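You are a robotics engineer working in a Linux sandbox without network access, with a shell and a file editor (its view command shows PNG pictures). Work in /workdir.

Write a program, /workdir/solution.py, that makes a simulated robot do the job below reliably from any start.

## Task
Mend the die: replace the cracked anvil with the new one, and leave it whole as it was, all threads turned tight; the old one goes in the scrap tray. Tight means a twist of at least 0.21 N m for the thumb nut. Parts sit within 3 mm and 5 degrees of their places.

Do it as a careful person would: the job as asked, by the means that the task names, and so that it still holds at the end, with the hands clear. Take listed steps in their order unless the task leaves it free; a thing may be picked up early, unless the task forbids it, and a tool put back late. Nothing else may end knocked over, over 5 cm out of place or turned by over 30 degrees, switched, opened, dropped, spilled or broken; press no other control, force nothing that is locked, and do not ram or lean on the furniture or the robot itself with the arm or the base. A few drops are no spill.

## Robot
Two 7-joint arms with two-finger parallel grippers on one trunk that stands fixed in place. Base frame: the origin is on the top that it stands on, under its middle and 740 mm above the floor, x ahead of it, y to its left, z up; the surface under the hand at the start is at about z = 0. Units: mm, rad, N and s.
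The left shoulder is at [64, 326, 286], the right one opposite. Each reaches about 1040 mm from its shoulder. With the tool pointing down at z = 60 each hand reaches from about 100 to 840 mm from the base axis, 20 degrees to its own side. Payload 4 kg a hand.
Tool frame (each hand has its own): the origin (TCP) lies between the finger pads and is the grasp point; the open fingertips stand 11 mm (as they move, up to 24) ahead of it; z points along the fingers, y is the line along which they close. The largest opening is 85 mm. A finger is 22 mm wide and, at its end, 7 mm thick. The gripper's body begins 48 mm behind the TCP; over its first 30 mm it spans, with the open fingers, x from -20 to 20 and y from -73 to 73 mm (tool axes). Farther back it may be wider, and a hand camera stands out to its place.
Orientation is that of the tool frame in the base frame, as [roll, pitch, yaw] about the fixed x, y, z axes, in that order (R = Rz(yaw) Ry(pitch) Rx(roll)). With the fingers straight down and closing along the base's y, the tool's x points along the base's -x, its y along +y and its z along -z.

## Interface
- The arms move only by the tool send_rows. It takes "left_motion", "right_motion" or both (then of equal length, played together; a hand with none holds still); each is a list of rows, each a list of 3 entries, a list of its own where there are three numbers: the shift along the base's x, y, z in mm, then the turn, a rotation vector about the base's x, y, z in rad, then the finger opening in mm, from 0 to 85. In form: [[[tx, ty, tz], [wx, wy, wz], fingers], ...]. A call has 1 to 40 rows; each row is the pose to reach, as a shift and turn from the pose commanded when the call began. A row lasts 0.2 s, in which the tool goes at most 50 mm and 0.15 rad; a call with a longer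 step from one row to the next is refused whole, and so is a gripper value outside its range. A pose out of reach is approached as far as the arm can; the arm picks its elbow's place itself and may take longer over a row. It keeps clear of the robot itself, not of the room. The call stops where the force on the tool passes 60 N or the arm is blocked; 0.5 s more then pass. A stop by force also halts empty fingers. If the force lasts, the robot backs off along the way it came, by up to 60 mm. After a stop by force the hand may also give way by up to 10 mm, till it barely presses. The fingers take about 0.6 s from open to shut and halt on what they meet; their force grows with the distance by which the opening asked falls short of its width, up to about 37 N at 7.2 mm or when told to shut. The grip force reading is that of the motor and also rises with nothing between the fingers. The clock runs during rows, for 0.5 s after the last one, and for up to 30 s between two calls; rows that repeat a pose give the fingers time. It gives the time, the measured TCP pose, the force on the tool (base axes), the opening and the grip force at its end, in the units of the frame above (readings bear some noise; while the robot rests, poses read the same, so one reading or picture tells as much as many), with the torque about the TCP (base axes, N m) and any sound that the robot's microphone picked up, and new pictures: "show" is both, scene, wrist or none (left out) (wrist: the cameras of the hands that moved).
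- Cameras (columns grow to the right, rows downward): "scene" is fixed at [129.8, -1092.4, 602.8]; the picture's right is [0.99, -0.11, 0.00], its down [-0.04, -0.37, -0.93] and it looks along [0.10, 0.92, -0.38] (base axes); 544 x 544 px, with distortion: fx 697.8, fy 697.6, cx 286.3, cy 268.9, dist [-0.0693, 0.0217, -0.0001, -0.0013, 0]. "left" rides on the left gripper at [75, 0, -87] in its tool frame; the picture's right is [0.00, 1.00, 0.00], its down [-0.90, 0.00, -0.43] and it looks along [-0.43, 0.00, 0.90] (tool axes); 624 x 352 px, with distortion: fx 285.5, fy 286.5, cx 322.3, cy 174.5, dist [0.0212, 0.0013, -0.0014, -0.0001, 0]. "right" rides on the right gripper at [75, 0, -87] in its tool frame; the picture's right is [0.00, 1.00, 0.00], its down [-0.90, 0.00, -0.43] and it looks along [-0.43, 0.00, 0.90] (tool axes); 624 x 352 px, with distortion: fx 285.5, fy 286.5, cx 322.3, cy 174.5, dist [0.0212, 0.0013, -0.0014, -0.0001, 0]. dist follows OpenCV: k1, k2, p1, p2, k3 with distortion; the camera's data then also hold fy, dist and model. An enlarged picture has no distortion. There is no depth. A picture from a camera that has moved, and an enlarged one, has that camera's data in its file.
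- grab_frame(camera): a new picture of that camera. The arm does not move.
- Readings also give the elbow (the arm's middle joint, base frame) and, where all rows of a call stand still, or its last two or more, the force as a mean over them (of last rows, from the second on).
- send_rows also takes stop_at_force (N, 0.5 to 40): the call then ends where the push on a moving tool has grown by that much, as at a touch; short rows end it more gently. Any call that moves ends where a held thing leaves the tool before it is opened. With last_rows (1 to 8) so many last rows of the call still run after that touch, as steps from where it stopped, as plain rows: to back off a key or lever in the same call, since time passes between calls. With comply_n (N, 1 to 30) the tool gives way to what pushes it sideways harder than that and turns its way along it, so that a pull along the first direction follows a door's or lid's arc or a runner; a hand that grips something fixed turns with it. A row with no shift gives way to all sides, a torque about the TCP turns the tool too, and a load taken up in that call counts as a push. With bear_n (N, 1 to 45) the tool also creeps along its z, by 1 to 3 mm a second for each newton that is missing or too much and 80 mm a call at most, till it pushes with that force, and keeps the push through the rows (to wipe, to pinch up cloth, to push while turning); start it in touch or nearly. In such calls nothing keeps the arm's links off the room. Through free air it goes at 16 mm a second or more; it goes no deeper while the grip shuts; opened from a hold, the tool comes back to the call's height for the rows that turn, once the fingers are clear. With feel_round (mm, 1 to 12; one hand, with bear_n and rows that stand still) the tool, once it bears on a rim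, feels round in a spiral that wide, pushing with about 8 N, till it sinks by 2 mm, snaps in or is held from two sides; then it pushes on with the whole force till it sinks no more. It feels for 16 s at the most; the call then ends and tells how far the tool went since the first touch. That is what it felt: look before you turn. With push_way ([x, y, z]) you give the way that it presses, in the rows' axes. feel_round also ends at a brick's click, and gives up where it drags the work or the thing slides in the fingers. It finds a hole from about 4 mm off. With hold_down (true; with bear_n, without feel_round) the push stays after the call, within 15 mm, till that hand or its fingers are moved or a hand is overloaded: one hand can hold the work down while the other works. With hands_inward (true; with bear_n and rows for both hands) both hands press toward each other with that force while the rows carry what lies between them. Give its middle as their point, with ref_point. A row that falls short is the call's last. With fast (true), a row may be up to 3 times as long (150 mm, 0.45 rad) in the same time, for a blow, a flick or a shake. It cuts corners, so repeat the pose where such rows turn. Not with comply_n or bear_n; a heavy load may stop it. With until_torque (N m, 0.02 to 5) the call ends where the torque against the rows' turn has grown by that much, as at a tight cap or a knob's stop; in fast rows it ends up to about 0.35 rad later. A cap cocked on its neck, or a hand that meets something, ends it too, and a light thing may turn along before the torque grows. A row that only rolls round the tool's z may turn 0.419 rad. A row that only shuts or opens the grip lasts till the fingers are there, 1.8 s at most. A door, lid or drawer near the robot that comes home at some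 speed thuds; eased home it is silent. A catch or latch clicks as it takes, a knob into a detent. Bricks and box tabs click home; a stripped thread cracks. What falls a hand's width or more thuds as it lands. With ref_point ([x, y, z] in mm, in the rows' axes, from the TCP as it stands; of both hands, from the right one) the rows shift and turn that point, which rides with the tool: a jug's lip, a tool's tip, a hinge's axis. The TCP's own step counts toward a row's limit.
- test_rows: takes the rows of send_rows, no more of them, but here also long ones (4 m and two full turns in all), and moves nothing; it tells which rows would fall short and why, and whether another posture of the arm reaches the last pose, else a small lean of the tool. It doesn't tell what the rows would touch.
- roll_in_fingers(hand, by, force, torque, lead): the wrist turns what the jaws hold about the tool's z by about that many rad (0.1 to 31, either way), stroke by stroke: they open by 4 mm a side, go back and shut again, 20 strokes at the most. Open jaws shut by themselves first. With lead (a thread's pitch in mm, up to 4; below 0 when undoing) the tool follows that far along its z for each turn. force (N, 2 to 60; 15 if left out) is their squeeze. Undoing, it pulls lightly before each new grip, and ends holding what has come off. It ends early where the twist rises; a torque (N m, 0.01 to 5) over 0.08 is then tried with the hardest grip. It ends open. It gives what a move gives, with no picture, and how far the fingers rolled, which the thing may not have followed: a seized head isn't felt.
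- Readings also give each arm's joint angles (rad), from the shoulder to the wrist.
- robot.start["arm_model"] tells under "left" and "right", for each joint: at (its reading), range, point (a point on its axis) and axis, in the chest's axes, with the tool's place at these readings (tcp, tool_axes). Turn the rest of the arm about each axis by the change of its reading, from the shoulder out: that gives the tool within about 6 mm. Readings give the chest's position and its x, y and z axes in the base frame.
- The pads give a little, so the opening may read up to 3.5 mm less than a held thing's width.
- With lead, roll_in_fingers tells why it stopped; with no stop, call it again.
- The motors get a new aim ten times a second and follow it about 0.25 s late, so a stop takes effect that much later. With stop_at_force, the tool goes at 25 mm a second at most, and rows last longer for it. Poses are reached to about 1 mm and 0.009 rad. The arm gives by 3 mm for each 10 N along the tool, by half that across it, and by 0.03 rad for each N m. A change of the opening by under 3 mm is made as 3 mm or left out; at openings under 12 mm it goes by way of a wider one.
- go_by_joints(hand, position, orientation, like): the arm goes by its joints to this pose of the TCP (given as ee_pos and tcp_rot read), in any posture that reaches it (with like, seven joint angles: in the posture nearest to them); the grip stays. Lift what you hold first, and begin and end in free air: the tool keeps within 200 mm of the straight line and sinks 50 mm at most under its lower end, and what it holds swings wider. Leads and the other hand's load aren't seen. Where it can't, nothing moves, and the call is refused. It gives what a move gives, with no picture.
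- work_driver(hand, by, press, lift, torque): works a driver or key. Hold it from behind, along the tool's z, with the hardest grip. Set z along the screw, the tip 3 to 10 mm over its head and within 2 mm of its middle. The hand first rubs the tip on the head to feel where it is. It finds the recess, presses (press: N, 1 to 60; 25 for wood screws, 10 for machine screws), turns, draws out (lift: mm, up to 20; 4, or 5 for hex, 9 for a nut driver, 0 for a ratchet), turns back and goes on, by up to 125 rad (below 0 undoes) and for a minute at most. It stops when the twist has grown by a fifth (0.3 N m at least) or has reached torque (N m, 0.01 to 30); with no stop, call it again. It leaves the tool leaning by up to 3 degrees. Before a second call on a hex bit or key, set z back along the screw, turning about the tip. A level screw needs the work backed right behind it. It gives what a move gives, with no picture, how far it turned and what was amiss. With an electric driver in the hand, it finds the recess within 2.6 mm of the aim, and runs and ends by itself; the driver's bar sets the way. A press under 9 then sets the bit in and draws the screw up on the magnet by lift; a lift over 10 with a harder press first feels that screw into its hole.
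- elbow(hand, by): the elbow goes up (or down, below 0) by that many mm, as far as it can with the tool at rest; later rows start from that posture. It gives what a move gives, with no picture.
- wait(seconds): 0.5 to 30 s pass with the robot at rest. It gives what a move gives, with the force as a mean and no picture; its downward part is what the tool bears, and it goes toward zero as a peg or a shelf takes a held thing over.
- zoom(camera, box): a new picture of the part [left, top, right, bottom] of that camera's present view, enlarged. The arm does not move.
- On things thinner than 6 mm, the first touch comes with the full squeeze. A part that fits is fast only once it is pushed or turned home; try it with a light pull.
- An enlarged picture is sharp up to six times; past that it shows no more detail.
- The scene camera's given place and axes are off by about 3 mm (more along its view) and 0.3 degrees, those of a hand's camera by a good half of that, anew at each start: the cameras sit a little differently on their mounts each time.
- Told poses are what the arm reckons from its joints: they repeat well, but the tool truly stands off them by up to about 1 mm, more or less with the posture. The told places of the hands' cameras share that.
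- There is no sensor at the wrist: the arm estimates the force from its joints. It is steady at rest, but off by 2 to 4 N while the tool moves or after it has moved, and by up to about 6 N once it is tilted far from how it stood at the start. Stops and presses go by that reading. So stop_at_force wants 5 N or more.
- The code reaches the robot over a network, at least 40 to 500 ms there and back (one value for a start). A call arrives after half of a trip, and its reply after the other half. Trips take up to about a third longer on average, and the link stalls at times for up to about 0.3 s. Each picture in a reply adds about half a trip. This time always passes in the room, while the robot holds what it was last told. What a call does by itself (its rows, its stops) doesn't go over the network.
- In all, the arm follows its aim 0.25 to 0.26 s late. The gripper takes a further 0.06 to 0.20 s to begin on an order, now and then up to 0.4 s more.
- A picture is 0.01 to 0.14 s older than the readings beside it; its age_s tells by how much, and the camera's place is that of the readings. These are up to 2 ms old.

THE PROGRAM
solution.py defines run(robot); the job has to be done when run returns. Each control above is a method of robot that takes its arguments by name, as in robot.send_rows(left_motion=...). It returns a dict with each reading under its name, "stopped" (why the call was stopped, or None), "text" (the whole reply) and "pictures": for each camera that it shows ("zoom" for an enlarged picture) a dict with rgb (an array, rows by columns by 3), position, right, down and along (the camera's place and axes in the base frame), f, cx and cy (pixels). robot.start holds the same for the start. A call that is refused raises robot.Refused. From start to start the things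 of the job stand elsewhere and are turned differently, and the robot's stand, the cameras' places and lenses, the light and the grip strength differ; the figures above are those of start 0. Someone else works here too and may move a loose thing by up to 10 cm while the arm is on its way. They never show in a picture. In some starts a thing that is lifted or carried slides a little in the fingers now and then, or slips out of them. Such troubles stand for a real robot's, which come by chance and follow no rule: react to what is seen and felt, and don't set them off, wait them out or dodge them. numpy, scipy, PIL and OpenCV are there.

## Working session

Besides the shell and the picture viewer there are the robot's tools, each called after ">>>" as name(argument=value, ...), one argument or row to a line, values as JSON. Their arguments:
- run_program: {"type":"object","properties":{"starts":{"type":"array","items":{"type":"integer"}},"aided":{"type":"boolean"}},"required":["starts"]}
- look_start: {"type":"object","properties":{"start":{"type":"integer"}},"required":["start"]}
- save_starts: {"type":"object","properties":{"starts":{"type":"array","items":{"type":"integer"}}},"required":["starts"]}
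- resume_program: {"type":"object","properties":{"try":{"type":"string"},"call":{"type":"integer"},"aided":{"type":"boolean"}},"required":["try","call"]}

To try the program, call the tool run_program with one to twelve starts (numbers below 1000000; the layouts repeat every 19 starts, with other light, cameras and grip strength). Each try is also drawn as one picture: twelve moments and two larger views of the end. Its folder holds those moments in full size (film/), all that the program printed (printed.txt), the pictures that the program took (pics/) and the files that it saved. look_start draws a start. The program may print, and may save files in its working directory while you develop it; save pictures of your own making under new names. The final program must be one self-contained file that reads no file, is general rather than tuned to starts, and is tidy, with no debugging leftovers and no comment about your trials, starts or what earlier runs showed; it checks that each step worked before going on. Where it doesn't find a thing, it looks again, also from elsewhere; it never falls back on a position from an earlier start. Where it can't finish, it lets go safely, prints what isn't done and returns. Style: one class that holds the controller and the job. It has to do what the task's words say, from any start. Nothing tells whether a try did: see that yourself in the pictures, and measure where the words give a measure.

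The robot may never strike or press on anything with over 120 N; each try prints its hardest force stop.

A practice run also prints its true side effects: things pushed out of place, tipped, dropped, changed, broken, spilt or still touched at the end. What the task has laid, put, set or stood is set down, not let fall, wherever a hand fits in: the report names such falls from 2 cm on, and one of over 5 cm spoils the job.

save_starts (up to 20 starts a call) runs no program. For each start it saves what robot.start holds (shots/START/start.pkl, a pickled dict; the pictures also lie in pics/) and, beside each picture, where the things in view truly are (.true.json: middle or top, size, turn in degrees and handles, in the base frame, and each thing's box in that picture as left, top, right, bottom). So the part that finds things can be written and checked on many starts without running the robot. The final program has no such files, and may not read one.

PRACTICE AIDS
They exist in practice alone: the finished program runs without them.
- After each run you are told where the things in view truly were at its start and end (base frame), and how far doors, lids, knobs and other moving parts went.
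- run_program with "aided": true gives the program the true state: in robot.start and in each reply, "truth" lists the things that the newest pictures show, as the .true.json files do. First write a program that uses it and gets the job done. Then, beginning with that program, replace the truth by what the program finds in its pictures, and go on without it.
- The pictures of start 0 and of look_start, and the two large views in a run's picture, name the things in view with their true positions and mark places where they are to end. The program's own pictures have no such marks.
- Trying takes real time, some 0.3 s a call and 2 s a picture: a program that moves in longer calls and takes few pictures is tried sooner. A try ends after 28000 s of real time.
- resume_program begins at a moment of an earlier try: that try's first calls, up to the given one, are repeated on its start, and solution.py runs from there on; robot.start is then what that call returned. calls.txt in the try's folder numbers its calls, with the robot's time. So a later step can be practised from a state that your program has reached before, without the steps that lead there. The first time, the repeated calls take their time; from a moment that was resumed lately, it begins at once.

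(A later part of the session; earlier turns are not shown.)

```bash
cd /workdir && cat src/a_geom.py; cat dev/lib.py; cat dev/ms.py
```

```text
"""Mend the lead-forming die: swap the cracked anvil for the new one and rebuild the die.

Lengths are in mm, angles in rad, forces in N.  A pose is a 4 x 4 matrix in the base frame;
a part's own frame lies in the middle of its underside, with x along its long side.
"""
import contextlib
import itertools
from functools import lru_cache
from types import SimpleNamespace

import cv2
import numpy as np
from scipy.ndimage import maximum_filter1d
from scipy.optimize import minimize
from scipy.spatial import ConvexHull
from scipy.spatial.distance import cdist
from scipy.spatial.transform import Rotation

PI = np.pi
UP = np.array([0.0, 0.0, 1.0])


# ---------------------------------------------------------------- poses

def wrap(angle):
    return (angle + PI) % (2 * PI) - PI


def pose_at(x=0.0, y=0.0, z=0.0, yaw=0.0, pitch=0.0, roll=0.0):
    pose = np.eye(4)
    pose[:3, :3] = Rotation.from_euler("xyz", [roll, pitch, yaw]).as_matrix()
    pose[:3, 3] = x, y, z
    return pose


def yaw_of(pose):
    return np.arctan2(pose[1, 0], pose[0, 0])


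def pitch_of(pose):
    return -np.arcsin(np.clip(pose[2, 0], -1, 1))


def tilt_of(pose):
    return np.arccos(np.clip(pose[2, 2], -1, 1))


def shifted(pose, offset):
    pose = pose.copy()
    pose[:3, 3] += offset
    return pose


def nudged(pose, step, axes=np.eye(3)):
    """The pose shifted by step[:3] and turned about its own origin by step[3:], in these axes."""
    pose = shifted(pose, axes @ step[:3])
    pose[:3, :3] = Rotation.from_rotvec(axes @ step[3:]).as_matrix() @ pose[:3, :3]
    return pose


def apply(pose, points):
    return np.asarray(points, float) @ pose[:3, :3].T + pose[:3, 3]


def apart(a, b):
    """Level distance between two poses."""
    return float(np.linalg.norm(a[:2, 3] - b[:2, 3]))


# ---------------------------------------------------------------- shapes

def rect(half_x, half_y, x=0.0, y=0.0):
    return np.array([[1, 1], [-1, 1], [-1, -1], [1, -1]]) * [half_x, half_y] + [x, y]


def ring(radius, x=0.0, y=0.0, corners=32):
    angles = np.arange(corners) * 2 * PI / corners
    return np.c_[x + radius * np.cos(angles), y + radius * np.sin(angles)]


def level(outline, z):
    return np.c_[outline, np.full(len(outline), z)]


def prism(outline, bottom, top):
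    return np.r_[level(outline, bottom), level(outline, top)]


def skin(corners, step):
    """Points about a step apart all over the convex hull of the corners."""
    points = []
    for a, b, c in corners[ConvexHull(corners).simplices]:
        n = int(max(np.linalg.norm(b - a), np.linalg.norm(c - a), np.linalg.norm(c - b)) / step) + 1
        i, j = np.tril_indices(n + 1)
        points.append(a + np.outer(i - j, b - a) / n + np.outer(j, c - a) / n)
    points = np.concatenate(points)
    return points[np.unique(np.round(points * 2 / step), axis=0, return_index=True)[1]]


def trace(rim):
    """Points along a closed rim or a single edge, and the direction at each."""
    points, ways = [], []
    for a, b in zip(rim, rim[1:] if len(rim) == 2 else np.roll(rim, -1, axis=0)):
        length = np.linalg.norm(b - a)
        n = int(length ** 0.65) if len(rim) <= 4 else 1
        points.append(a + np.outer((np.arange(n) + 0.5) / n, b - a))
        ways.append(np.tile((b - a) / length, (n, 1)))
    return np.concatenate(points), np.concatenate(ways)


def shape(solids, rims=(), colour=None):
    """A rigid thing as convex solids, with the sharp rims that show on it."""
    points, ways = map(np.concatenate, zip(*map(trace, rims))) if rims else (None, None)
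    corners = np.concatenate(solids)
    return SimpleNamespace(
        solids=solids, planes=[ConvexHull(solid).equations for solid in solids], colour=colour,
        cloud=np.concatenate([skin(solid, 4.0) for solid in solids]), corners=corners,
        middle=(corners.min(0) + corners.max(0)) / 2, height=corners[:, 2].max(),
        rim_points=points, rim_ways=ways, round=False)


def fingertips(gap):
    """How far the fingertips stand ahead of the TCP at this opening."""
    return np.sqrt(57.15 ** 2 - (gap / 2 - 6.2) ** 2) - 33.15


def holds_of(form, jaws, depths, asides=(0, -7, 7)):
    """The ways to grip a shape, each with the tool's pose in the shape's frame.

    jaws are (width, frame, cost) triples: the fingers close along the frame's y from any direction.
    Their tips reach past its origin by one of the depths and pass it by one of the asides.
    """
    holds = []
    for (width, frame, cost), swing in itertools.product(jaws, np.arange(-17, 19) * PI / 18):
        approaches = [frame @ pose_at(pitch=swing, roll=PI) @ pose_at(yaw=flip) for flip in (0, PI)]
        for approach, depth, aside in itertools.product(approaches, depths, asides):
            tool = shifted(approach, approach[:3, :3] @ [aside, 0, depth - fingertips(width)])
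            x, y, z = ((form.cloud[::7] - tool[:3, 3]) @ tool[:3, :3]).T
            at_fingers = (abs(x) < 14) & (abs(y) > width / 2 + 2) & (z < fingertips(width) + 3)
            if not np.any(at_fingers | (z < -44) & (abs(x) < 26) | (z < -66)):
                square = tool[2, 2] < -0.999 and np.hypot(*tool[:2, 3]) < 1
                holds.append(SimpleNamespace(tool=tool, width=width, square=square,
                                             cost=cost + 0.15 * (depths[0] - depth) + 0.05 * abs(aside)))
    return holds


def round_jaws(width, waist, height):
    """The jaws for a round part: across it from six sides, or over its top and bottom."""
    return ([(width, pose_at(z=waist, yaw=k * PI / 6), 0) for k in range(6)]
            + [(height, pose_at(z=height / 2, roll=PI / 2), 1.2)])


def plate_jaws(waist, thickness, stations):
    """The jaws for a plate: across it, at its middle or this far to either side, or over a long edge."""
    return ([(50, pose_at(x, z=waist), abs(x) / 12) for x in (0, *stations, *np.negative(stations))]
            + [(thickness, pose_at(x, y, waist, roll=PI / 2), 4) for x, y in rect(37, 15)])


def part_shape(solids, rims, colour, grip, lies, rests, is_round=False, reversible=False):
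    """The shape of a part that is handled.

    lies are the (pitch, roll) pairs in which it may be found after a fall, and rests the tilts
    at which it may be put on the bench while it is turned upright again; from the small ones it settles.
    """
    form = shape(solids, rims, colour)
    form.round, form.reversible, form.rests = is_round, reversible, (0, *rests)
    form.attitudes = [pose_at(pitch=pitch, roll=roll) for pitch, roll in ((0, 0), *lies)]
    form.holds = holds_of(form, **grip)
    return form


def anvil_shape(colour):
    base = prism(rect(23, 17), 0.5, 18)
    return part_shape(
        [prism(rect(23, 17), 0, 18), np.r_[prism(rect(15, 11), 18, 25.5), level(rect(13.5, 9.5), 27)]],
        [base[:4], base[4:], *(base[k::4] for k in range(4)), level(rect(15, 11), 25.5), level(rect(13.5, 9.5), 27)],
        colour, dict(jaws=[(34, pose_at(z=9), 0), (46, pose_at(z=9, yaw=PI / 2), 0.6),
                           (27, pose_at(z=13.5, roll=PI / 2), 1.2)], depths=(5, 2, -1, -3)),
        lies=((PI / 2, 0), (0, PI / 2), (PI, 0)), rests=(PI / 2, PI))


PILLARS = (-62.0, 62.0)
STUD_TOP = 101.0
POCKET_RIM = 24.0
TRAY_FLOOR = 4.0
THREAD_PITCH = 1.25
THREAD_LENGTH = 7.5
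NUT_WIDTH = 29.5

SHOE = shape(
    [prism(rect(90, 48), 0, POCKET_RIM)]
    + [prism(ring(6, x, corners=12), POCKET_RIM, 80) for x in PILLARS]
    + [prism(ring(4, x, corners=12), 80, STUD_TOP) for x in PILLARS],
    [level(rect(90, 48), POCKET_RIM), level(rect(23.65, 17.65), POCKET_RIM)]
    + [level(ring(3, x, corners=16), STUD_TOP) for x in PILLARS], "steel")
NEW_ANVIL = anvil_shape("steel")
OLD_ANVIL = anvil_shape("brown")
STRIPPER = part_shape(
    [prism(rect(78, 25), 0, 6)],
    [level(rect(78, 25), 6), level(rect(16.2, 12.2), 6)] + [level(ring(6.7, x), 6) for x in PILLARS],
    "yellow", dict(jaws=plate_jaws(3, 6, (25, 45, 62)), depths=(8, 2.3, 0.5), asides=(0,)),
    lies=((0.3, 0), (0, 0.5), (0, 1.1)), rests=(0.75,), reversible=True)
SPRING = part_shape(
    [prism(ring(11, corners=16), 0, 32)], [level(ring(10.6), 32), level(ring(6.8), 32), level(ring(11), 0)],
    "blue", dict(jaws=round_jaws(22, 16, 32), depths=(4, 1, -2)),
    lies=((PI / 2, 0),), rests=(PI / 2,), is_round=True, reversible=True)
PUNCH = part_shape(
    [prism(rect(78, 25), 16, 30), prism(rect(19, 15), 0, 16)],
    [level(rect(78, 25), 30)] + [level(ring(6.7, x), 30) for x in PILLARS],
    "red", dict(jaws=plate_jaws(23, 14, (18, 36)), depths=(10, 5, 1, -2), asides=(0,)),
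    lies=((0.25, 0), (0, 1.0), (0, PI / 2), (PI / 2, 0), (PI, 0)), rests=(0.53, PI / 2, PI))
NUT = part_shape(
    [prism(ring(15, corners=16), 4, 16), prism(ring(10.4, corners=16), 0, 4)],
    [level(ring(14.55), 16), level(ring(4.3), 16), level(ring(14.55), 4), level(ring(10.35), 0), level(ring(4.3), 0)],
    "black", dict(jaws=round_jaws(NUT_WIDTH, 10, 16), depths=(6.8, 3.5, 1)),
    lies=((PI / 2, 0), (PI, 0)), rests=(PI / 2, PI), is_round=True)
TRAY = shape(
    [prism(rect(62, 52), 0, TRAY_FLOOR)]
    + [prism(rect(1.5, 53, x=x), 0, 28) for x in (-63.5, 63.5)]
    + [prism(rect(63, 1.5, y=y), 0, 28) for y in (-53.5, 53.5)], colour="red")
LEAFLET = shape(
    [np.r_[level(rect(210, 2, y=-95), 0), level(rect(210, 2, y=46), 265)],
     prism(rect(210, 96), 0, 3),
     np.r_[level(rect(130, 95), 0), level(rect(130, 2, y=10), 205)]], colour="paper")

SHOULDERS = {"left": np.array([60.0, 330.0, 286.0]), "right": np.array([60.0, -330.0, 286.0])}
SIDES = {"left": -1, "right": 1}
CAMERA_IN_TOOL = pose_at(75, 0, -87, 0, -0.445) @ pose_at(yaw=PI / 2)
UPPER_ARM, FOREARM, WRIST_TO_TCP = 420.8, 314.4, 309.5
ROBOT_BODY = shape(
    [prism(ring(44, corners=12), 0, 105), prism(rect(90, 28, x=-25), 95, 130),
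     np.r_[level(ring(18, corners=8), 120), level(ring(18, x=-150, corners=8), 620)]]
    + [prism(ring(50, *at[:2], corners=12), 0, 340) for at in SHOULDERS.values()])


@lru_cache(maxsize=None)
def hand_shape(gap):
    """The fingers (first four solids), the gripper's body and what rides on it, in the tool frame."""
    tip, pad = fingertips(gap), gap / 2
    solids = []
    for side in (-1, 1):
        def slab(half_x, inner, outer, z):
            return level(rect(half_x, (outer - inner) / 2, y=side * (outer + inner) / 2), z)
        solids += [np.r_[slab(11, pad, pad + 7, tip), slab(11, pad, pad + 12, tip - 38)],
                   np.r_[slab(13, pad + 2, pad + 14, tip - 36), slab(19, pad + 1, pad + 27, tip - 53),
                         slab(20, 8, max(pad + 31, 62), -78)]]
    solids += [prism(rect(20, 40), -78, -48), prism(ring(46, corners=12), -WRIST_TO_TCP - 45, -78),
               prism(rect(28, 22, x=64), -108, -72), prism(rect(12, 25, x=-50), -112, -68),
               prism(rect(30, 48, x=55), -175, -135)]
    steps = [5.0, 8.0] * 2 + [12.0] * 5
    return SimpleNamespace(solids=solids, corners=np.concatenate(solids),
                           cloud=np.concatenate([skin(solid, step) for solid, step in zip(solids, steps)]))


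def standing(form, attitude):
    """The attitude, shifted so that the shape stands on z = 0 with its middle over the origin."""
    return shifted(attitude, -np.r_[apply(attitude, form.middle)[:2], apply(attitude, form.corners)[:, 2].min()])


def distinct(form, entries):
    """Of entries that begin with a score and a pose, the best for each different lie of the shape, best first."""
    kept = []
    for entry in sorted(entries, key=lambda entry: -entry[0]):
        corners = apply(entry[1], form.corners)
        if all(cdist(corners, apply(other[1], form.corners)).min(1).max() > 3.5 for other in kept):
            kept.append(entry)
    return kept


def tidied(form, pose):
    """The same lie of a shape, told as near to upright as its symmetry allows and snapped to the bench."""
    middle = apply(pose, form.middle)
    if form.reversible and pose[2, 2] < 0:
        pose = pose @ pose_at(roll=PI)
    if tilt_of(pose) < 0.05:
        turn = pose_at(yaw=yaw_of(pose))
    elif form.round:
        turn = pose_at(yaw=np.arctan2(pose[1, 2], pose[0, 2]), pitch=tilt_of(pose))
    else:
        turn = shifted(pose, -pose[:3, 3])
    pose = pose_at(*middle) @ turn @ pose_at(*-form.middle)
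    lowest = apply(pose, form.corners)[:, 2].min()
    return shifted(pose, -lowest * UP) if lowest < 2.5 else pose
import sys,glob,pickle,time,re
src=''.join(open(f'/workdir/src/{f}.py').read() for f in('a_geom','b_vision','c_arm','d_class'))
exec(src)
def rundir(g): return sorted(glob.glob(f'/workdir/runs/{g}'))[-1]
def lv(g,i):
    v=SimpleNamespace(**pickle.load(open(f'{rundir(g)}/v{i:03d}.pkl','rb'))); v.fine=v.rgb.astype(np.float32); v.colours=colour_masks(v.rgb); v.id=i
    v.fingers=grown(silhouette(v,hand_shape(round(v.gap)).solids[:4],v.tool),1.8*pixels_per_mm(v,v.tool[:3,3])); v.covered=v.fingers; return v
def sheet(ims,cols,out='/tmp/a.png'):
    ims=list(ims); H=max(i.shape[0] for i in ims); W=max(i.shape[1] for i in ims)
    ims=[cv2.copyMakeBorder(i,0,H-i.shape[0],0,W-i.shape[1],0) for i in ims]
    while len(ims)%cols: ims.append(ims[0]*0)
    cv2.imwrite(out,np.vstack([np.hstack(ims[k:k+cols]) for k in range(0,len(ims),cols)])[...,::-1])
import gzip
class Fake:
    Refused=Exception
    def __init__(s):
        s.start={f'{h}_{k}':v for h in('left','right') for k,v in(('ee_pos',[400,0,300]),('tcp_rot',[PI,0,0]),('finger_gap',85),('joint angles',[0]*7))}; s.start['pictures']={}
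def state(g,k):
    st=pickle.load(gzip.open(f'{rundir(g)}/st{k:02d}.pkl')); d=DieMender(Fake())
    for key in "lenses hand aims openings mount_errors grip width free clutter".split(): setattr(d,key,st[key])
    d.clutter=d.clutter.astype(np.float32)
    for t,v in zip(d.things,st['things']): vars(t).update(v)
    return d
# ms.py RUNGLOB cols ids... -> /tmp/a.png (overlay jpg if there, else raw view)
import sys,glob,pickle,os,cv2,numpy as np
run=sorted(glob.glob(f'/workdir/runs/{sys.argv[1]}'))[-1]; cols=int(sys.argv[2]); ids=[]
for a in sys.argv[3:]:
    ids+=range(int(a.split('-')[0]),int(a.split('-')[-1])+1)
ims=[]
for i in ids:
    if os.path.exists(f'{run}/m{i:03d}.jpg'): im=cv2.imread(f'{run}/m{i:03d}.jpg')
    elif os.path.exists(f'{run}/v{i:03d}.pkl'): im=pickle.load(open(f'{run}/v{i:03d}.pkl','rb'))['rgb'][...,::-1].copy(); cv2.putText(im,str(i),(4,14),0,.5,(255,255,255))
    else: continue
    im=cv2.copyMakeBorder(im[:352,:624],0,max(0,352-im.shape[0]),0,max(0,624-im.shape[1]),0)
    ims.append(im if cols<=3 else cv2.resize(im,None,fx=3/cols,fy=3/cols,interpolation=cv2.INTER_AREA))
while len(ims)%cols: ims.append(ims[0]*0)
cv2.imwrite('/tmp/a.png',np.vstack([np.hstack(ims[k:k+cols]) for k in range(0,len(ims),cols)]))
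```

```bash
cd /workdir && cat src/b_vision.py src/c_arm.py; sed -n 770,790p src/d_class.py
```

```text
# ---------------------------------------------------------------- pictures

NEAREST_SEEN = 20.0
SQUARE = np.ones((3, 3), np.uint8)


def as_view(picture):
    camera = np.eye(4)
    camera[:3] = np.array([picture[key] for key in ("right", "down", "along", "position")]).T
    return SimpleNamespace(rgb=picture["rgb"], camera=camera, f=picture["f"],
                           centre=np.array([picture["cx"], picture["cy"]]))


def project(view, points, camera=None):
    camera = view.camera if camera is None else camera
    seen = (points - camera[:3, 3]) @ camera[:3, :3]
    return view.centre + view.f * seen[..., :2] / np.maximum(seen[..., 2:], 1.0)


def unproject(view, pixel, z):
    ray = view.camera[:3, :3] @ np.r_[(np.asarray(pixel) - view.centre) / view.f, 1.0]
    return view.camera[:3, 3] + ray * (z - view.camera[2, 3]) / min(ray[2], -1e-3)


def pixels_per_mm(view, point):
    return view.f / max((point - view.camera[:3, 3]) @ view.camera[:3, 2], 30.0)


def sample(image, places, outside=0):
    """The image's values nearest to these (column, row) places."""
    col, row = np.moveaxis(np.rint(places).astype(int), -1, 0)
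    height, width = image.shape[:2]
    values = image[row.clip(0, height - 1), col.clip(0, width - 1)]
    values[(col < 0) | (col >= width) | (row < 0) | (row >= height)] = outside
    return values


def disc(radius):
    return cv2.getStructuringElement(cv2.MORPH_ELLIPSE, (2 * int(radius) + 1,) * 2)


def grown(mask, by):
    return cv2.dilate(mask.astype(np.uint8), disc(by)) > 0


def opened(mask):
    return cv2.morphologyEx(mask.astype(np.uint8), cv2.MORPH_OPEN, SQUARE) > 0


def hull_of(mask):
    hull = np.zeros(mask.shape, np.uint8)
    if mask.any():
        cv2.fillConvexPoly(hull, cv2.convexHull(cv2.findNonZero(mask.view(np.uint8))), 1)
    return hull > 0


def silhouette(view, solids, pose):
    mask = np.zeros(view.rgb.shape[:2], np.uint8)
    for solid in solids:
        corners = apply(pose, solid)
        depth = (corners - view.camera[:3, 3]) @ view.camera[:3, 2] - NEAREST_SEEN
        if depth.min() < 0:
            front, back = np.nonzero(np.outer(depth >= 0, depth < 0))
            cuts = (depth[front] / (depth[front] - depth[back]))[:, None]
            corners = np.r_[corners[depth >= 0], corners[front] + cuts * (corners[back] - corners[front])]
        if len(corners):
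            cv2.fillConvexPoly(mask, cv2.convexHull(np.int32(project(view, corners) * 8)), 1, shift=3)
    return mask.view(bool)


def colour_masks(rgb):
    """Sorts the pixels by hue, and the greys by their brightness against the green bench."""
    red, green, blue = np.moveaxis(cv2.GaussianBlur(rgb.astype(np.float32), (0, 0), 0.8) + 2, -1, 0)
    bench = (red < 0.87 * green) & (blue < 0.9 * green)
    shade = np.maximum(red, green) / (np.median(green[bench]) if bench.any() else 100.0)
    grey = ~bench & (red < 1.3 * green) & (blue < 1.12 * green)
    return {"bench": bench, "floor": ~hull_of(opened(bench)), "paper": ~bench, "shade": shade,
            "red": (red > 2.3 * green) & (shade > 0.6),
            "yellow": (red > 1.15 * green) & (red < 1.9 * green) & (blue < 0.4 * green) & (shade > 0.8),
            "brown": (red > 1.25 * green) & (red < 2.4 * green) & (shade < 1.4),
            "blue": (blue > 1.12 * green) & (blue > 1.3 * red),
            "black": grey & (shade < 0.72), "steel": grey & (shade >= 0.72)}


def climb(score, start, steps):
    """Searches for the highest score, varying the values by about these steps."""
    best, scale = np.array(start, float), np.eye(len(start))[np.flatnonzero(steps)] * steps
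    simplex = np.r_[np.eye(len(scale)), np.zeros((1, len(scale)))]
    for size in (1.0, -0.5):
        best += minimize(lambda move: -score(best + move @ scale), simplex[-1], method="Nelder-Mead",
                         options=dict(initial_simplex=size * simplex, xatol=0.06, fatol=np.inf)).x @ scale
    return best


def silhouette_fit(views, evidence, form, pose):
    """From 0 to 1, how well a shape in this pose fills a patch of its colour, no more and no less."""
    hits, misses, shown = 0, 1, 0.0
    for view, weights in zip(views, evidence):
        inside = silhouette(view, form.solids, pose)
        around = grown(inside, min(25, 2 + 0.2 * np.sqrt(inside.sum()))) & ~inside
        counted = weights[inside & (weights != 0)]
        hits += np.count_nonzero(counted == 1)
        misses += np.sum(1 - counted) / 2 + np.count_nonzero(weights[around] == 1)
        whole = cv2.contourArea(cv2.convexHull(np.float32(project(view, apply(pose, form.corners)))))
        shown += len(counted) / max(whole, 1.0)
    return hits / (hits + misses) * min(1.0, shown / (0.3 * min(len(views), 4)))


def match_silhouette(views, evidence, form, attitudes, heights, relief):
    """Poses in which the shape covers blobs of its colour, as (fit, pose) pairs.

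    It is tried standing in each attitude at the first height, and at the others where the relief
    could bear it; with several attitudes it may also end askew.
    """
    stride = np.ptp(form.corners, axis=0).max() / 8

    def placed(at, attitude):
        return nudged(pose_at(*at[:4]), np.r_[0, 0, 0, at[4:], 0]) @ attitude @ pose_at(*-form.middle)

    def gain(at, attitude):
        pose = placed(at, attitude)
        return sum(weights[silhouette(view, form.solids, pose)].sum() for view, weights in zip(views, evidence))

    def refined(at, attitude, steps):
        at = climb(lambda trial: gain(trial, attitude), at, steps)
        return gain(at, attitude), at, attitude

    found = []
    for view, weights in zip(views, evidence):
        _, _, stats, middles = cv2.connectedComponentsWithStats(opened(weights == 1).view(np.uint8))
        for area, middle in zip(stats[1:, cv2.CC_STAT_AREA], middles[1:]):
            expected = silhouette(view, form.solids, pose_at(*unproject(view, middle, heights[0]))).sum()
            if not 0.12 * expected < area < 4 * expected or any(
                    fit > 0.6 and sample(silhouette(view, form.solids, pose), middle[None]) for fit, pose in found):
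                continue
            trials = []
            for attitude, height in itertools.product(attitudes, heights):
                place = unproject(view, middle, height + apply(standing(form, attitude), form.middle)[2])
                if height == heights[0] or sample(relief, cells(place + level(ring(8), 0))).max() > height - 3:
                    start = max((np.r_[place, yaw, 0, 0] for yaw in np.arange(12) * PI / 6),
                                key=lambda at: gain(at, attitude))
                    trials += [refined(start + (0, 0, 0, turn, 0, 0), attitude, [stride, stride, 0, 0.2, 0, 0])
                               for turn in np.arange(4) * PI / 2 if gain(start, attitude) > 0]
            if len(attitudes) > 1:
                best = distinct(form, [(trial[0], placed(*trial[1:]), trial) for trial in trials])
                trials += [refined(*trial[1:], [stride / 2] * 3 + [0.15] * 3) for _, _, trial in best[:5]]
            poses = [placed(*trial[1:]) for trial in trials]
            found += [(silhouette_fit(views, evidence, form, pose), pose) for pose in poses]
    return found


def blocked(points, eye, form, pose):
    """Which points a shape in this pose hides from the eye."""
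    inverse = np.linalg.inv(pose)
    start, end = apply(inverse, points), apply(inverse, eye)
    hidden = np.zeros(len(points), bool)
    for planes in form.planes:
        near = start @ planes[:, :3].T + planes[:, 3] + 0.05
        far = planes[:, :3] @ end + planes[:, 3] + 0.05
        cross = near / np.where(near == far, 1e-9, near - far)
        enter = np.where(near > 0, np.where(far > 0, 2.0, cross), 0.0).max(1)
        leave = np.where(far > 0, cross, 1.0).min(1)
        hidden |= enter < leave
    return hidden


def edge_offsets(view, pixels, normals, reach):
    """Along each normal, the offset of the likeliest edge within reach, and whether there is one."""
    steps = np.arange(-reach - 2, reach + 2.01, 0.5)
    along = normals[:, ::-1] * [-1, 1]
    profile = np.mean([
        cv2.remap(view.fine, np.float32((pixels + k * along)[:, None] + steps[:, None] * normals[:, None]),
                  None, cv2.INTER_LINEAR, borderMode=cv2.BORDER_REPLICATE) for k in (-1.5, 0, 1.5)], axis=0)
    slope = np.linalg.norm(profile[:, 4:] - profile[:, :-4], axis=2) / 2
    steps = steps[3:-3]
    before, here, after = slope[:, :-2], slope[:, 1:-1], slope[:, 2:]
    peak = (here >= before) & (here >= after) & (here > 3.0)
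    merit = np.sqrt(here) * np.exp(-(steps / reach) ** 2) * peak
    best = np.arange(len(pixels)), merit.argmax(1)
    curve = np.minimum(before[best] - 2 * here[best] + after[best], -1e-6)
    return steps[best[1]] + (0.25 * (before[best] - after[best]) / curve).clip(-0.25, 0.25), peak[best]


def match_edges(views, rims, frame, spread, start):
    """Fits a rigid body's rims to the edges in the views.

    rims holds, for each view, the points and directions that show in it.  The twelve unknowns are
    the body's shift and turn in the given frame, then the camera's in its own axes; spread gives
    the likely size of each, or 0 to fix it.  Returns them and the share of points on an edge.
    """
    def image(view, points, state):
        motion = nudged(frame, state[:6], frame[:3, :3]) @ np.linalg.inv(frame)
        return project(view, apply(motion, points), nudged(view.camera, state[6:], view.camera[:3, :3]))

    state, free = np.array(start, float), np.flatnonzero(spread)
    prior = 1 / np.asarray(spread, float)[free] ** 2
    scale = pixels_per_mm(views[0], frame[:3, 3])
    for reach in np.geomspace(max(4.0, 3.0 * scale), 2.5, 5):
        slopes, offsets = [], []
        for view, (points, ways) in zip(views, rims):
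            pixels = image(view, points, state)
            normals = (image(view, points + 0.1 * ways, state) - pixels)[:, ::-1] * [-1, 1]
            normals /= np.linalg.norm(normals, axis=1, keepdims=True)
            offset, found = edge_offsets(view, pixels, normals, reach)
            moves = [image(view, points, state + 1e-4 * np.eye(12)[k]) - pixels for k in free]
            slopes.append((np.array(moves) * normals).sum(2).T[found] / 1e-4)
            offsets.append(offset[found])
        slopes, offsets = np.concatenate(slopes), np.concatenate(offsets)
        change = np.zeros(len(free))
        for _ in range(8):
            weights = 0.5 / (1 + ((offsets - slopes @ change) / (reach / 4)) ** 2)
            change = np.linalg.solve((slopes.T * weights) @ slopes + np.diag(prior),
                                     (slopes.T * weights) @ offsets - prior * state[free])
        state[free] += change
    on_edge = np.abs(offsets - slopes @ change) < max(1.0, 0.2 * scale)
    return state, on_edge.sum() / sum(len(points) for points, _ in rims)


# ---------------------------------------------------------------- arms and the map of the bench

TWIST_LIMIT = 2.8
STROKE_LIMIT = 2.6
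LEAN_LIMIT = 0.92
CELL = 2.0
MAP_CORNER = np.array([-400.0, -1000.0])
MAP_PLACES = np.stack(np.meshgrid(np.arange(900), np.arange(1000)), axis=-1) * CELL + MAP_CORNER


def cells(points):
    return (points[..., :2] - MAP_CORNER) / CELL


def inset(mask):
    """How far each place of the map lies inside the mask."""
    return cv2.distanceTransform(cv2.medianBlur(mask.view(np.uint8), 5), cv2.DIST_L2, 5) * CELL


def on_map(view, mask, height):
    """Which places of the map, at this height, lie in the masked part of the view."""
    eye = view.camera[:3, 3]
    near = np.hypot(*(MAP_PLACES - eye[:2]).T).T < 2.2 * (eye[2] - height)
    near[near] = sample(mask, project(view, level(MAP_PLACES[near], height)))
    return near


def polar(hand, tool):
    """A tool pose as seen from the shoulder: bearing, distance, twist from the bearing, pitch and roll."""
    x, y = tool[:2, 3] - SHOULDERS[hand][:2]
    bearing = np.arctan2(y, x)
    roll = np.arctan2(-tool[2, 1], -tool[2, 2])
    return np.array([bearing, np.hypot(x, y), wrap(yaw_of(tool) - bearing), pitch_of(tool), roll])


def from_polar(hand, bearing, distance, twist, pitch=0.0, roll=0.0):
    x, y = SHOULDERS[hand][:2] + distance * np.array([np.cos(bearing), np.sin(bearing)])
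    return pose_at(x, y, 0, bearing + twist, pitch, PI + roll)


def lean_of(tool):
    return PI - tilt_of(tool)


def effort(hand, tool, rise=0.0):
    """How awkward a tool pose, and that much over it, is for the arm; infinite where it is out of reach."""
    span = tool[:3, 3] - WRIST_TO_TCP * tool[:3, 2] - SHOULDERS[hand]
    stretch = np.linalg.norm(span)
    bearing, _, twist, _, _ = polar(hand, tool)
    if not 262 < stretch < 726 or abs(twist) > TWIST_LIMIT or abs(bearing) > 2.6:
        return np.inf
    at_wrist = np.arccos((FOREARM ** 2 + stretch ** 2 - UPPER_ARM ** 2) / (2 * FOREARM * stretch))
    slope = np.arcsin(span[2] / stretch) - at_wrist
    forearm = np.r_[np.cos(slope) * span[:2] / np.linalg.norm(span[:2]), np.sin(slope)]
    if forearm @ tool[:3, 2] < np.cos(2.0):
        return np.inf
    cost = (max(0, stretch - 620) + max(0, 340 - stretch)) / 50 + 5 * lean_of(tool) + 0.1 * abs(twist)
    return max(cost, effort(hand, shifted(tool, rise * UP))) if rise else cost


def off_upright(form, pose):
    """By how much a shape in this pose has to be turned to stand right."""
    return min(tilt_of(pose), PI - tilt_of(pose)) if form.reversible else tilt_of(pose)


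def resting(form, grip, width):
    """The attitude nearest to upright in which a shape that is held thus can be stood on the bench."""
    tool = np.linalg.inv(grip)
    axis = np.cross(UP, tool[:3, 2])
    for tilt in form.rests:
        turn = tilt * axis / max(np.linalg.norm(axis), 1e-9)
        attitude = standing(form, nudged(np.eye(4), np.r_[0, 0, 0, turn]))
        lowest = min(apply(attitude @ tool, hand_shape(gap).corners)[:, 2].min() for gap in (width, width + 10))
        settles = 0 < tilt < 1
        if lean_of(attitude @ tool) < LEAN_LIMIT + 0.15 * settles and lowest > 0 and not (settles and width > 20):
            return attitude
    return None


def taut(heights):
    """The heights of a string pulled tight over these."""
    held = []
    for k, height in enumerate(heights):
        while len(held) > 1 and ((heights[held[-1]] - heights[held[-2]]) * (k - held[-2])
                                 <= (height - heights[held[-2]]) * (held[-1] - held[-2])):
            held.pop()
        held.append(k)
    return np.interp(range(len(heights)), held, heights[held])


def between(a, b):
    """The shift and turn, in base axes, that lead from one pose to another."""
    return np.r_[b[:3, 3] - a[:3, 3], Rotation.from_matrix(b[:3, :3] @ a[:3, :3].T).as_rotvec()]


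def as_rows(start, poses, opening):
    """Rows for the robot that lead through the poses, with the turn carried on past half a circle."""
    rows, last = [], np.zeros(3)
    for pose in poses:
        step = between(start, pose)
        turn = step[3:]
        other_way = turn * (1 - 2 * PI / max(np.linalg.norm(turn), 1e-9))
        last = min(turn, other_way, key=lambda way: np.linalg.norm(way - last)) if last @ last > 4 else turn
        rows.append([step[:3].tolist(), last.tolist(), float(opening)])
    return rows

    def reach_for(self, part, hold, width):
        """Brings the open fingers to this pose in a part's frame; tells if the arm has a way there."""
        above = part.pose @ hold @ pose_at(z=-30)
        if not self.travel(above, width + 10):
            return False
        touched = self.aim[2, 3] > above[2, 3] + 1 and self.probe(above, 10)
        if not touched and self.stands(part):
            self.confirm(part, 1.5)
        if touched or self.probe(part.pose @ hold, 10) and self.tool()[2, 3] > (part.pose @ hold)[2, 3] + 3:
            part.doubtful = not part.undisturbed
            raise RuntimeError(f"the fingers met something on the way to the {part.name}")
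        return True

    def back_off(self):
        """Opens the fingers a little and draws the hand back."""
        self.held = None
        if self.gap > 3:
            self.set_fingers(self.gap + (0 if self.openings[self.hand] else 10))
        self.probe(self.aim @ pose_at(z=-30), 20)
```

```bash
cd /workdir && cat src/z_dev.py; cat dev/build.sh; ls runs | tail -12
```

```text
# ======================= DEV ONLY
import traceback, pickle, time, builtins, os, json, random, glob
CFG = json.load(open("/workdir/dev/cfg.json"))
LOG = open("log.txt", "w")
def log(*a):
    LOG.write(" ".join(np.array2string(np.round(x, 1) + 0.0, separator=",", max_line_width=300, suppress_small=True).replace(" ", "").replace(".,", ",").replace(".]", "]") if isinstance(x, np.ndarray) else (f"{x:.2f}" if isinstance(x, float) else str(x)) for x in a) + "\n"); LOG.flush()
def brief(p):
    return None if p is None else np.r_[p[:3, 3], np.degrees([yaw_of(p), min(tilt_of(p), 999) if p[2, 2] > -0.5 or abs(p[2, 3]) < 0 else tilt_of(p)])]
def mid(item, p=None):
    p = item.pose if p is None else p
    return None if p is None else np.r_[apply(p, item.shape.middle), np.degrees([yaw_of(p), tilt_of(p)])]
class Spy:
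    def __init__(s, robot):
        s.r = robot; s.start = robot.start; s.Refused = robot.Refused; s.n = 0; s.truth = None; s.t = 0
    def __getattr__(s, name):
        def call(**k):
            s.n += 1
            try: r = getattr(s.r, name)(**k)
            except s.Refused as e:
                log("REFUSED", name, e); raise
            if r.get("truth"): s.truth = r["truth"]
            s.t = r.get("time_s", s.t)
            if name == "test_rows" and "fall short" in r["text"]: log("#", s.n, "test_rows:", r["text"][:160].replace("\n", " "))
            return r
        return call
FIELDS = "lenses hand aims openings mount_errors grip width free clutter".split()
class Dev(DieMender):
    pics = 0; drop_at = None; stepno = 0; skip = 0; drops = 0; quiet = False
    def command(self, control, ends_at=None, **k):
        key = self.hand + "_motion"
        if control == "send_rows" and self.held and self.drop_at is not None and "bear_n" not in k:
            n = max(0, int((self.drop_at - self.robot.t) / 0.2))
            if self.drop_r:
                side = [np.hypot(*(self.held.pose[:2, 3] + r[0][:2] - self.shoe.pose[:2, 3])) > self.drop_r for r in [[[0, 0, 0]]] + k[key]]
                n = max(0, side.index(not side[0]) - 2) if (not side[0]) in side else 999
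            if n < len(k[key]):
                rows = [list(r) for r in k[key][:n + 3]]
                for r in rows[n:]: r[2] = self.width + 6
                self.drop_at = None; self.drops += 1; log("CHAOS drop", self.held.name, mid(self.held))
                self.robot.send_rows(**{key: rows + rows[-1:]})
                self.command("send_rows", None, **{key: [[[0, 0, 0], [0, 0, 0], 0]]})
                return "chaos"
        try:
            return super().command(control, ends_at, **k)
        finally:
            r, h = self.reading, self.hand
            extra = [l[:120] for l in r["text"].split("\n") if not l.startswith(("left", "right", "chest", "time_s"))]
            extra = ["TOUCH" if "force on the tool changed" in l else l for l in extra]
            log("#", self.robot.n, f"t{r['time_s']:.0f}", h[0], control[:4].replace("send", ""), len(k.get(key, [])), k.get("stop_at_force", ""), np.r_[self.tool()[:3, 3], np.degrees([yaw_of(self.tool()), lean_of(self.tool())])], "F", np.array(r[h + "_ft_force"]), "g", round(self.gap, 1), *(["T", float(r[h + "_ft_torque"][2])] if self.stepno > 17 else []), *extra)
    def lift(self):
        self.lifts[self.stepno] = self.lifts.get(self.stepno, 0) + 1
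        if CFG.get("chaos") and self.reading[self.hand + "_finger_gap"] > 3 and self.lifts[self.stepno] <= CFG.get("repeat", 1):
            self.drop_at = None
            self.drop_r = self.rng.random() < CFG.get("near", 0) and self.rng.uniform(*CFG.get("radius", (68, 130) if abs(self.held.seat[0, 3]) else (10, 110)))
            if self.rng.random() < CFG["chaos"] and any(w in self.held.name for w in CFG.get("only", [""])):
                self.drop_at = self.robot.t + self.rng.uniform(*CFG.get("when", (1.5, 6)))
        super().lift()
    lifts = {}; drop_r = 0
    def shove(self, part):
        o = self.shoves(part); log("SHOVE", part.name, len(o), *[x for p in o[:1] for x in (p.hand, float(p.cost), p.start[:3, 3], p.step, round(np.degrees(lean_of(p.start))))]); super().shove(part)
    def leads_on(self, pose, onward):
        self.mute = True
        try: return super().leads_on(pose, onward)
        finally: self.mute = False
    mute = False
    def follow(self, w, *a, **k):
        s = super().follow(w, *a, **k); d = between(self.aim, self.tool())
        if len(w) > 2 and not s and (np.linalg.norm(d[:3]) > 2.2 or np.linalg.norm(d[3:]) > 0.015): log("DRIFT", d[:3], np.degrees(d[3:]))
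        return s
    def check_die(self):
        super().check_die()
        for nut in self.nuts[::-1] if CFG.get("breakaway") else ():
            self.approach_nut(nut, 0); self.close_on(nut, NUT_WIDTH); log("BREAKAWAY")
            for k in range(14): self.send([[[0, 0, 0], [0, 0, 0.025], 0]], nudged(self.aim, np.r_[0, 0, 0, 0, 0, 0.025]))
            self.back_off(); break
    def back_off(self):
        self.drop_at = None; super().back_off()
    def look(self, item=None):
        v = super().look(item); Dev.pics += 1; v.id = Dev.pics
        pickle.dump(dict(rgb=v.rgb, camera=v.camera, f=v.f, centre=v.centre, tool=self.tool(), gap=self.gap, zoomed=item is not None, held=self.held and self.held.name, truth=self.robot.truth, poses={t.name: t.pose for t in self.things}, on_die=[t.name for t in self.things if t.on_die]), open(f"v{v.id:03d}.pkl", "wb"))
        return v
    def true_of(self, item):
        key = {"die": "die shoe", "new anvil": "anvil", "leaflet": "die leaflet"}.get(item.name, item.name.rstrip(" 12").replace("spring", "die spring"))
        c = [t for t in self.robot.truth or [] if t["name"] == key and "tilt" in t]
        at = (item.last_pose if item.pose is None else item.pose)[:3, 3]
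        c.sort(key=lambda t: np.hypot(*(np.array(t["centre"][:2]) - at[:2])))
        return "".join(f"true[{','.join(str(int(x)) for x in (*t['centre'], t['yaw'], t['tilt']))}]" for t in c[:1])
    def draw(self, v, items, motion, text):
        im = v.rgb.copy(); im[v.fingers] //= 2
        for it in items:
            if it.pose is None: continue
            cs, _ = cv2.findContours(silhouette(v, it.shape.solids, motion @ it.pose).astype(np.uint8), cv2.RETR_EXTERNAL, cv2.CHAIN_APPROX_SIMPLE)
            cv2.drawContours(im, cs, -1, (0, 255, 255), 1)
            if it.shape.rim_points is not None:
                for u, w in project(v, apply(motion @ it.pose, it.shape.rim_points)):
                    if 0 <= u < im.shape[1] - 1 and 0 <= w < im.shape[0] - 1: cv2.circle(im, (int(round(u * 8)), int(round(w * 8))), 8, (255, 0, 255), -1, shift=3)
        cv2.putText(im, f"{v.id} {items[0].name} {text}", (4, 14), 0, 0.5, (255, 255, 255))
        cv2.imwrite(f"m{v.id:03d}.jpg", im[..., ::-1])
    def match(self, views, items, spread, axes=np.eye(3)):
        share, motion, mount = super().match(views, items, spread, axes)
        if self.quiet: self.notes.append(f"{share:.2f}/{np.degrees(tilt_of(items[0].pose)):.0f}")
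        else:
            log("MEAS", [v.id for v in views], items[0].name, float(share), mid(items[0], motion @ items[0].pose), self.true_of(items[0]), *(("mount", mount[:3], np.degrees(mount[3:]) * 10) if mount.any() else ()))
            self.draw(views[-1], items, motion, f"{share:.2f}")
        return share, motion, mount
    def measure_grip(self):
        g = self.grip; ok = super().measure_grip(); log("GRIP", self.held.name, ok, self.grip[:3, 3] - g[:3, 3], float(np.degrees(pitch_of(self.grip) - pitch_of(g)))); return ok
    def candidates(self, item, views, *a, **k):
        t0 = time.process_time(); f = super().candidates(item, views, *a, **k); self.views = views
        log("CAND", [v.id for v in views], item.name, *[x for s, p in f[:1] for x in (float(s), mid(item, p))], [f"{s:.2f}/{np.degrees(tilt_of(p)):.0f}" for s, p in f[1:5]], self.true_of(item), f"{time.process_time()-t0:.0f}s")
        return f
    def spot(self, item, views):
        ok = super().spot(item, views)
        for v in views: self.draw(v, [item], np.eye(4), "spot")
        return ok
    def inspect(self, part):
        if not part.doubtful: return
        self.use(self.nearest_hand(part.pose[:3, 3])); self.quiet = True; self.notes = []; self.views = []
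        try: super().inspect(part)
        finally:
            self.quiet = False; log("INSP", part.name, mid(part), self.true_of(part), "on_die" * part.on_die, *self.notes)
            for v in self.views: self.draw(v, [part], np.eye(4), "inspect")
    def grasps(self, part, onward, hands):
        t0 = time.process_time(); g = super().grasps(part, onward, hands)
        if not self.mute: log("GRASP", part.name, len(g), *[x for o in g[:1] for x in (o.hand, float(o.cost), o.hold.width, "direct" * bool(o.direct), "lean", round(np.degrees(lean_of(part.pose @ o.hold.tool))), "swing", round(np.degrees(lean_of(o.hold.tool))))], f"{time.process_time()-t0:.0f}s")
        return g
    def persist(self, step, *parts):
        self.stepno += 1
        if self.stepno < self.skip: return True
        log("STEP", self.stepno, step.__name__, *[p.name for p in parts], "#", self.robot.n, f"t{self.robot.t:.0f}")
        st = {k: getattr(self, k) for k in FIELDS}; st["things"] = [{k: v for k, v in vars(t).items() if k != "shape"} for t in self.things]
        st["clutter"] = self.clutter.astype(np.uint16); st["n"] = self.robot.n; st["lenses"] = {h: self.lenses[h] for h in SIDES}
        import gzip; pickle.dump(st, gzip.open(f"st{self.stepno:02d}.pkl", "wb"))
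        if self.stepno > CFG.get("last", 99): return False
        return super().persist(step, *parts)
def print(*a):
    log("PRINT", *a)
    if not str(a[0]).startswith("Setback"): builtins.print(str(a[0])[:70])
def run(robot):
    spy = Spy(robot); st = None
    if CFG.get("resume"):
        import gzip; r, k = CFG["resume"]; st = pickle.load(gzip.open(f"/workdir/runs/{r}/st{k:02d}.pkl"))
        spy.start = dict(robot.start, pictures=st["lenses"]); spy.n = st["n"]; spy.t = robot.start["time_s"]
    Dev.lifts = {}; d = Dev(spy); d.rng = random.Random(str(robot.start["left_ee_pos"]) + str(robot.start["pictures"].get("scene", {}).get("f") if robot.start.get("pictures") else 0) + str(CFG.get("seed", 0)))
    if st:
        for key in FIELDS: setattr(d, key, st[key])
        d.clutter = d.clutter.astype(np.float32); d.skip = k
        for t, v in zip(d.things, st["things"]): vars(t).update(v)
    try: d.mend()
    except Exception: log(traceback.format_exc()); builtins.print(traceback.format_exc()[-300:])
    log("END", spy.t, spy.n, f"cpu {time.process_time():.0f}")
#!/bin/bash
# build.sh dev|final ['{cfg json}']
cd /workdir/src
echo "${2:-{\}}" > ../dev/cfg.json
if [ "$1" = final ]; then cat a_geom.py b_vision.py c_arm.py d_class.py > ../solution.py
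else cat a_geom.py b_vision.py c_arm.py d_class.py z_dev.py | sed "s|^CFG = json.load.*|CFG = json.loads('''$(cat ../dev/cfg.json)''')|" > ../solution.py; fi
python -m py_compile ../solution.py && wc -l ../solution.py
023_start41
023_start43
023_start46
023_start50
023_start51
023_start54
024_start43
024_start46
024_start47
024_start49
024_start50
024_start51
```

```bash
cd /workdir && python dev/ms.py 024_start43 2 38-41 && cp /tmp/a.png /tmp/b.png && python dev/ms.py 024_start49 2 37-40
```

```text
(no output)
```

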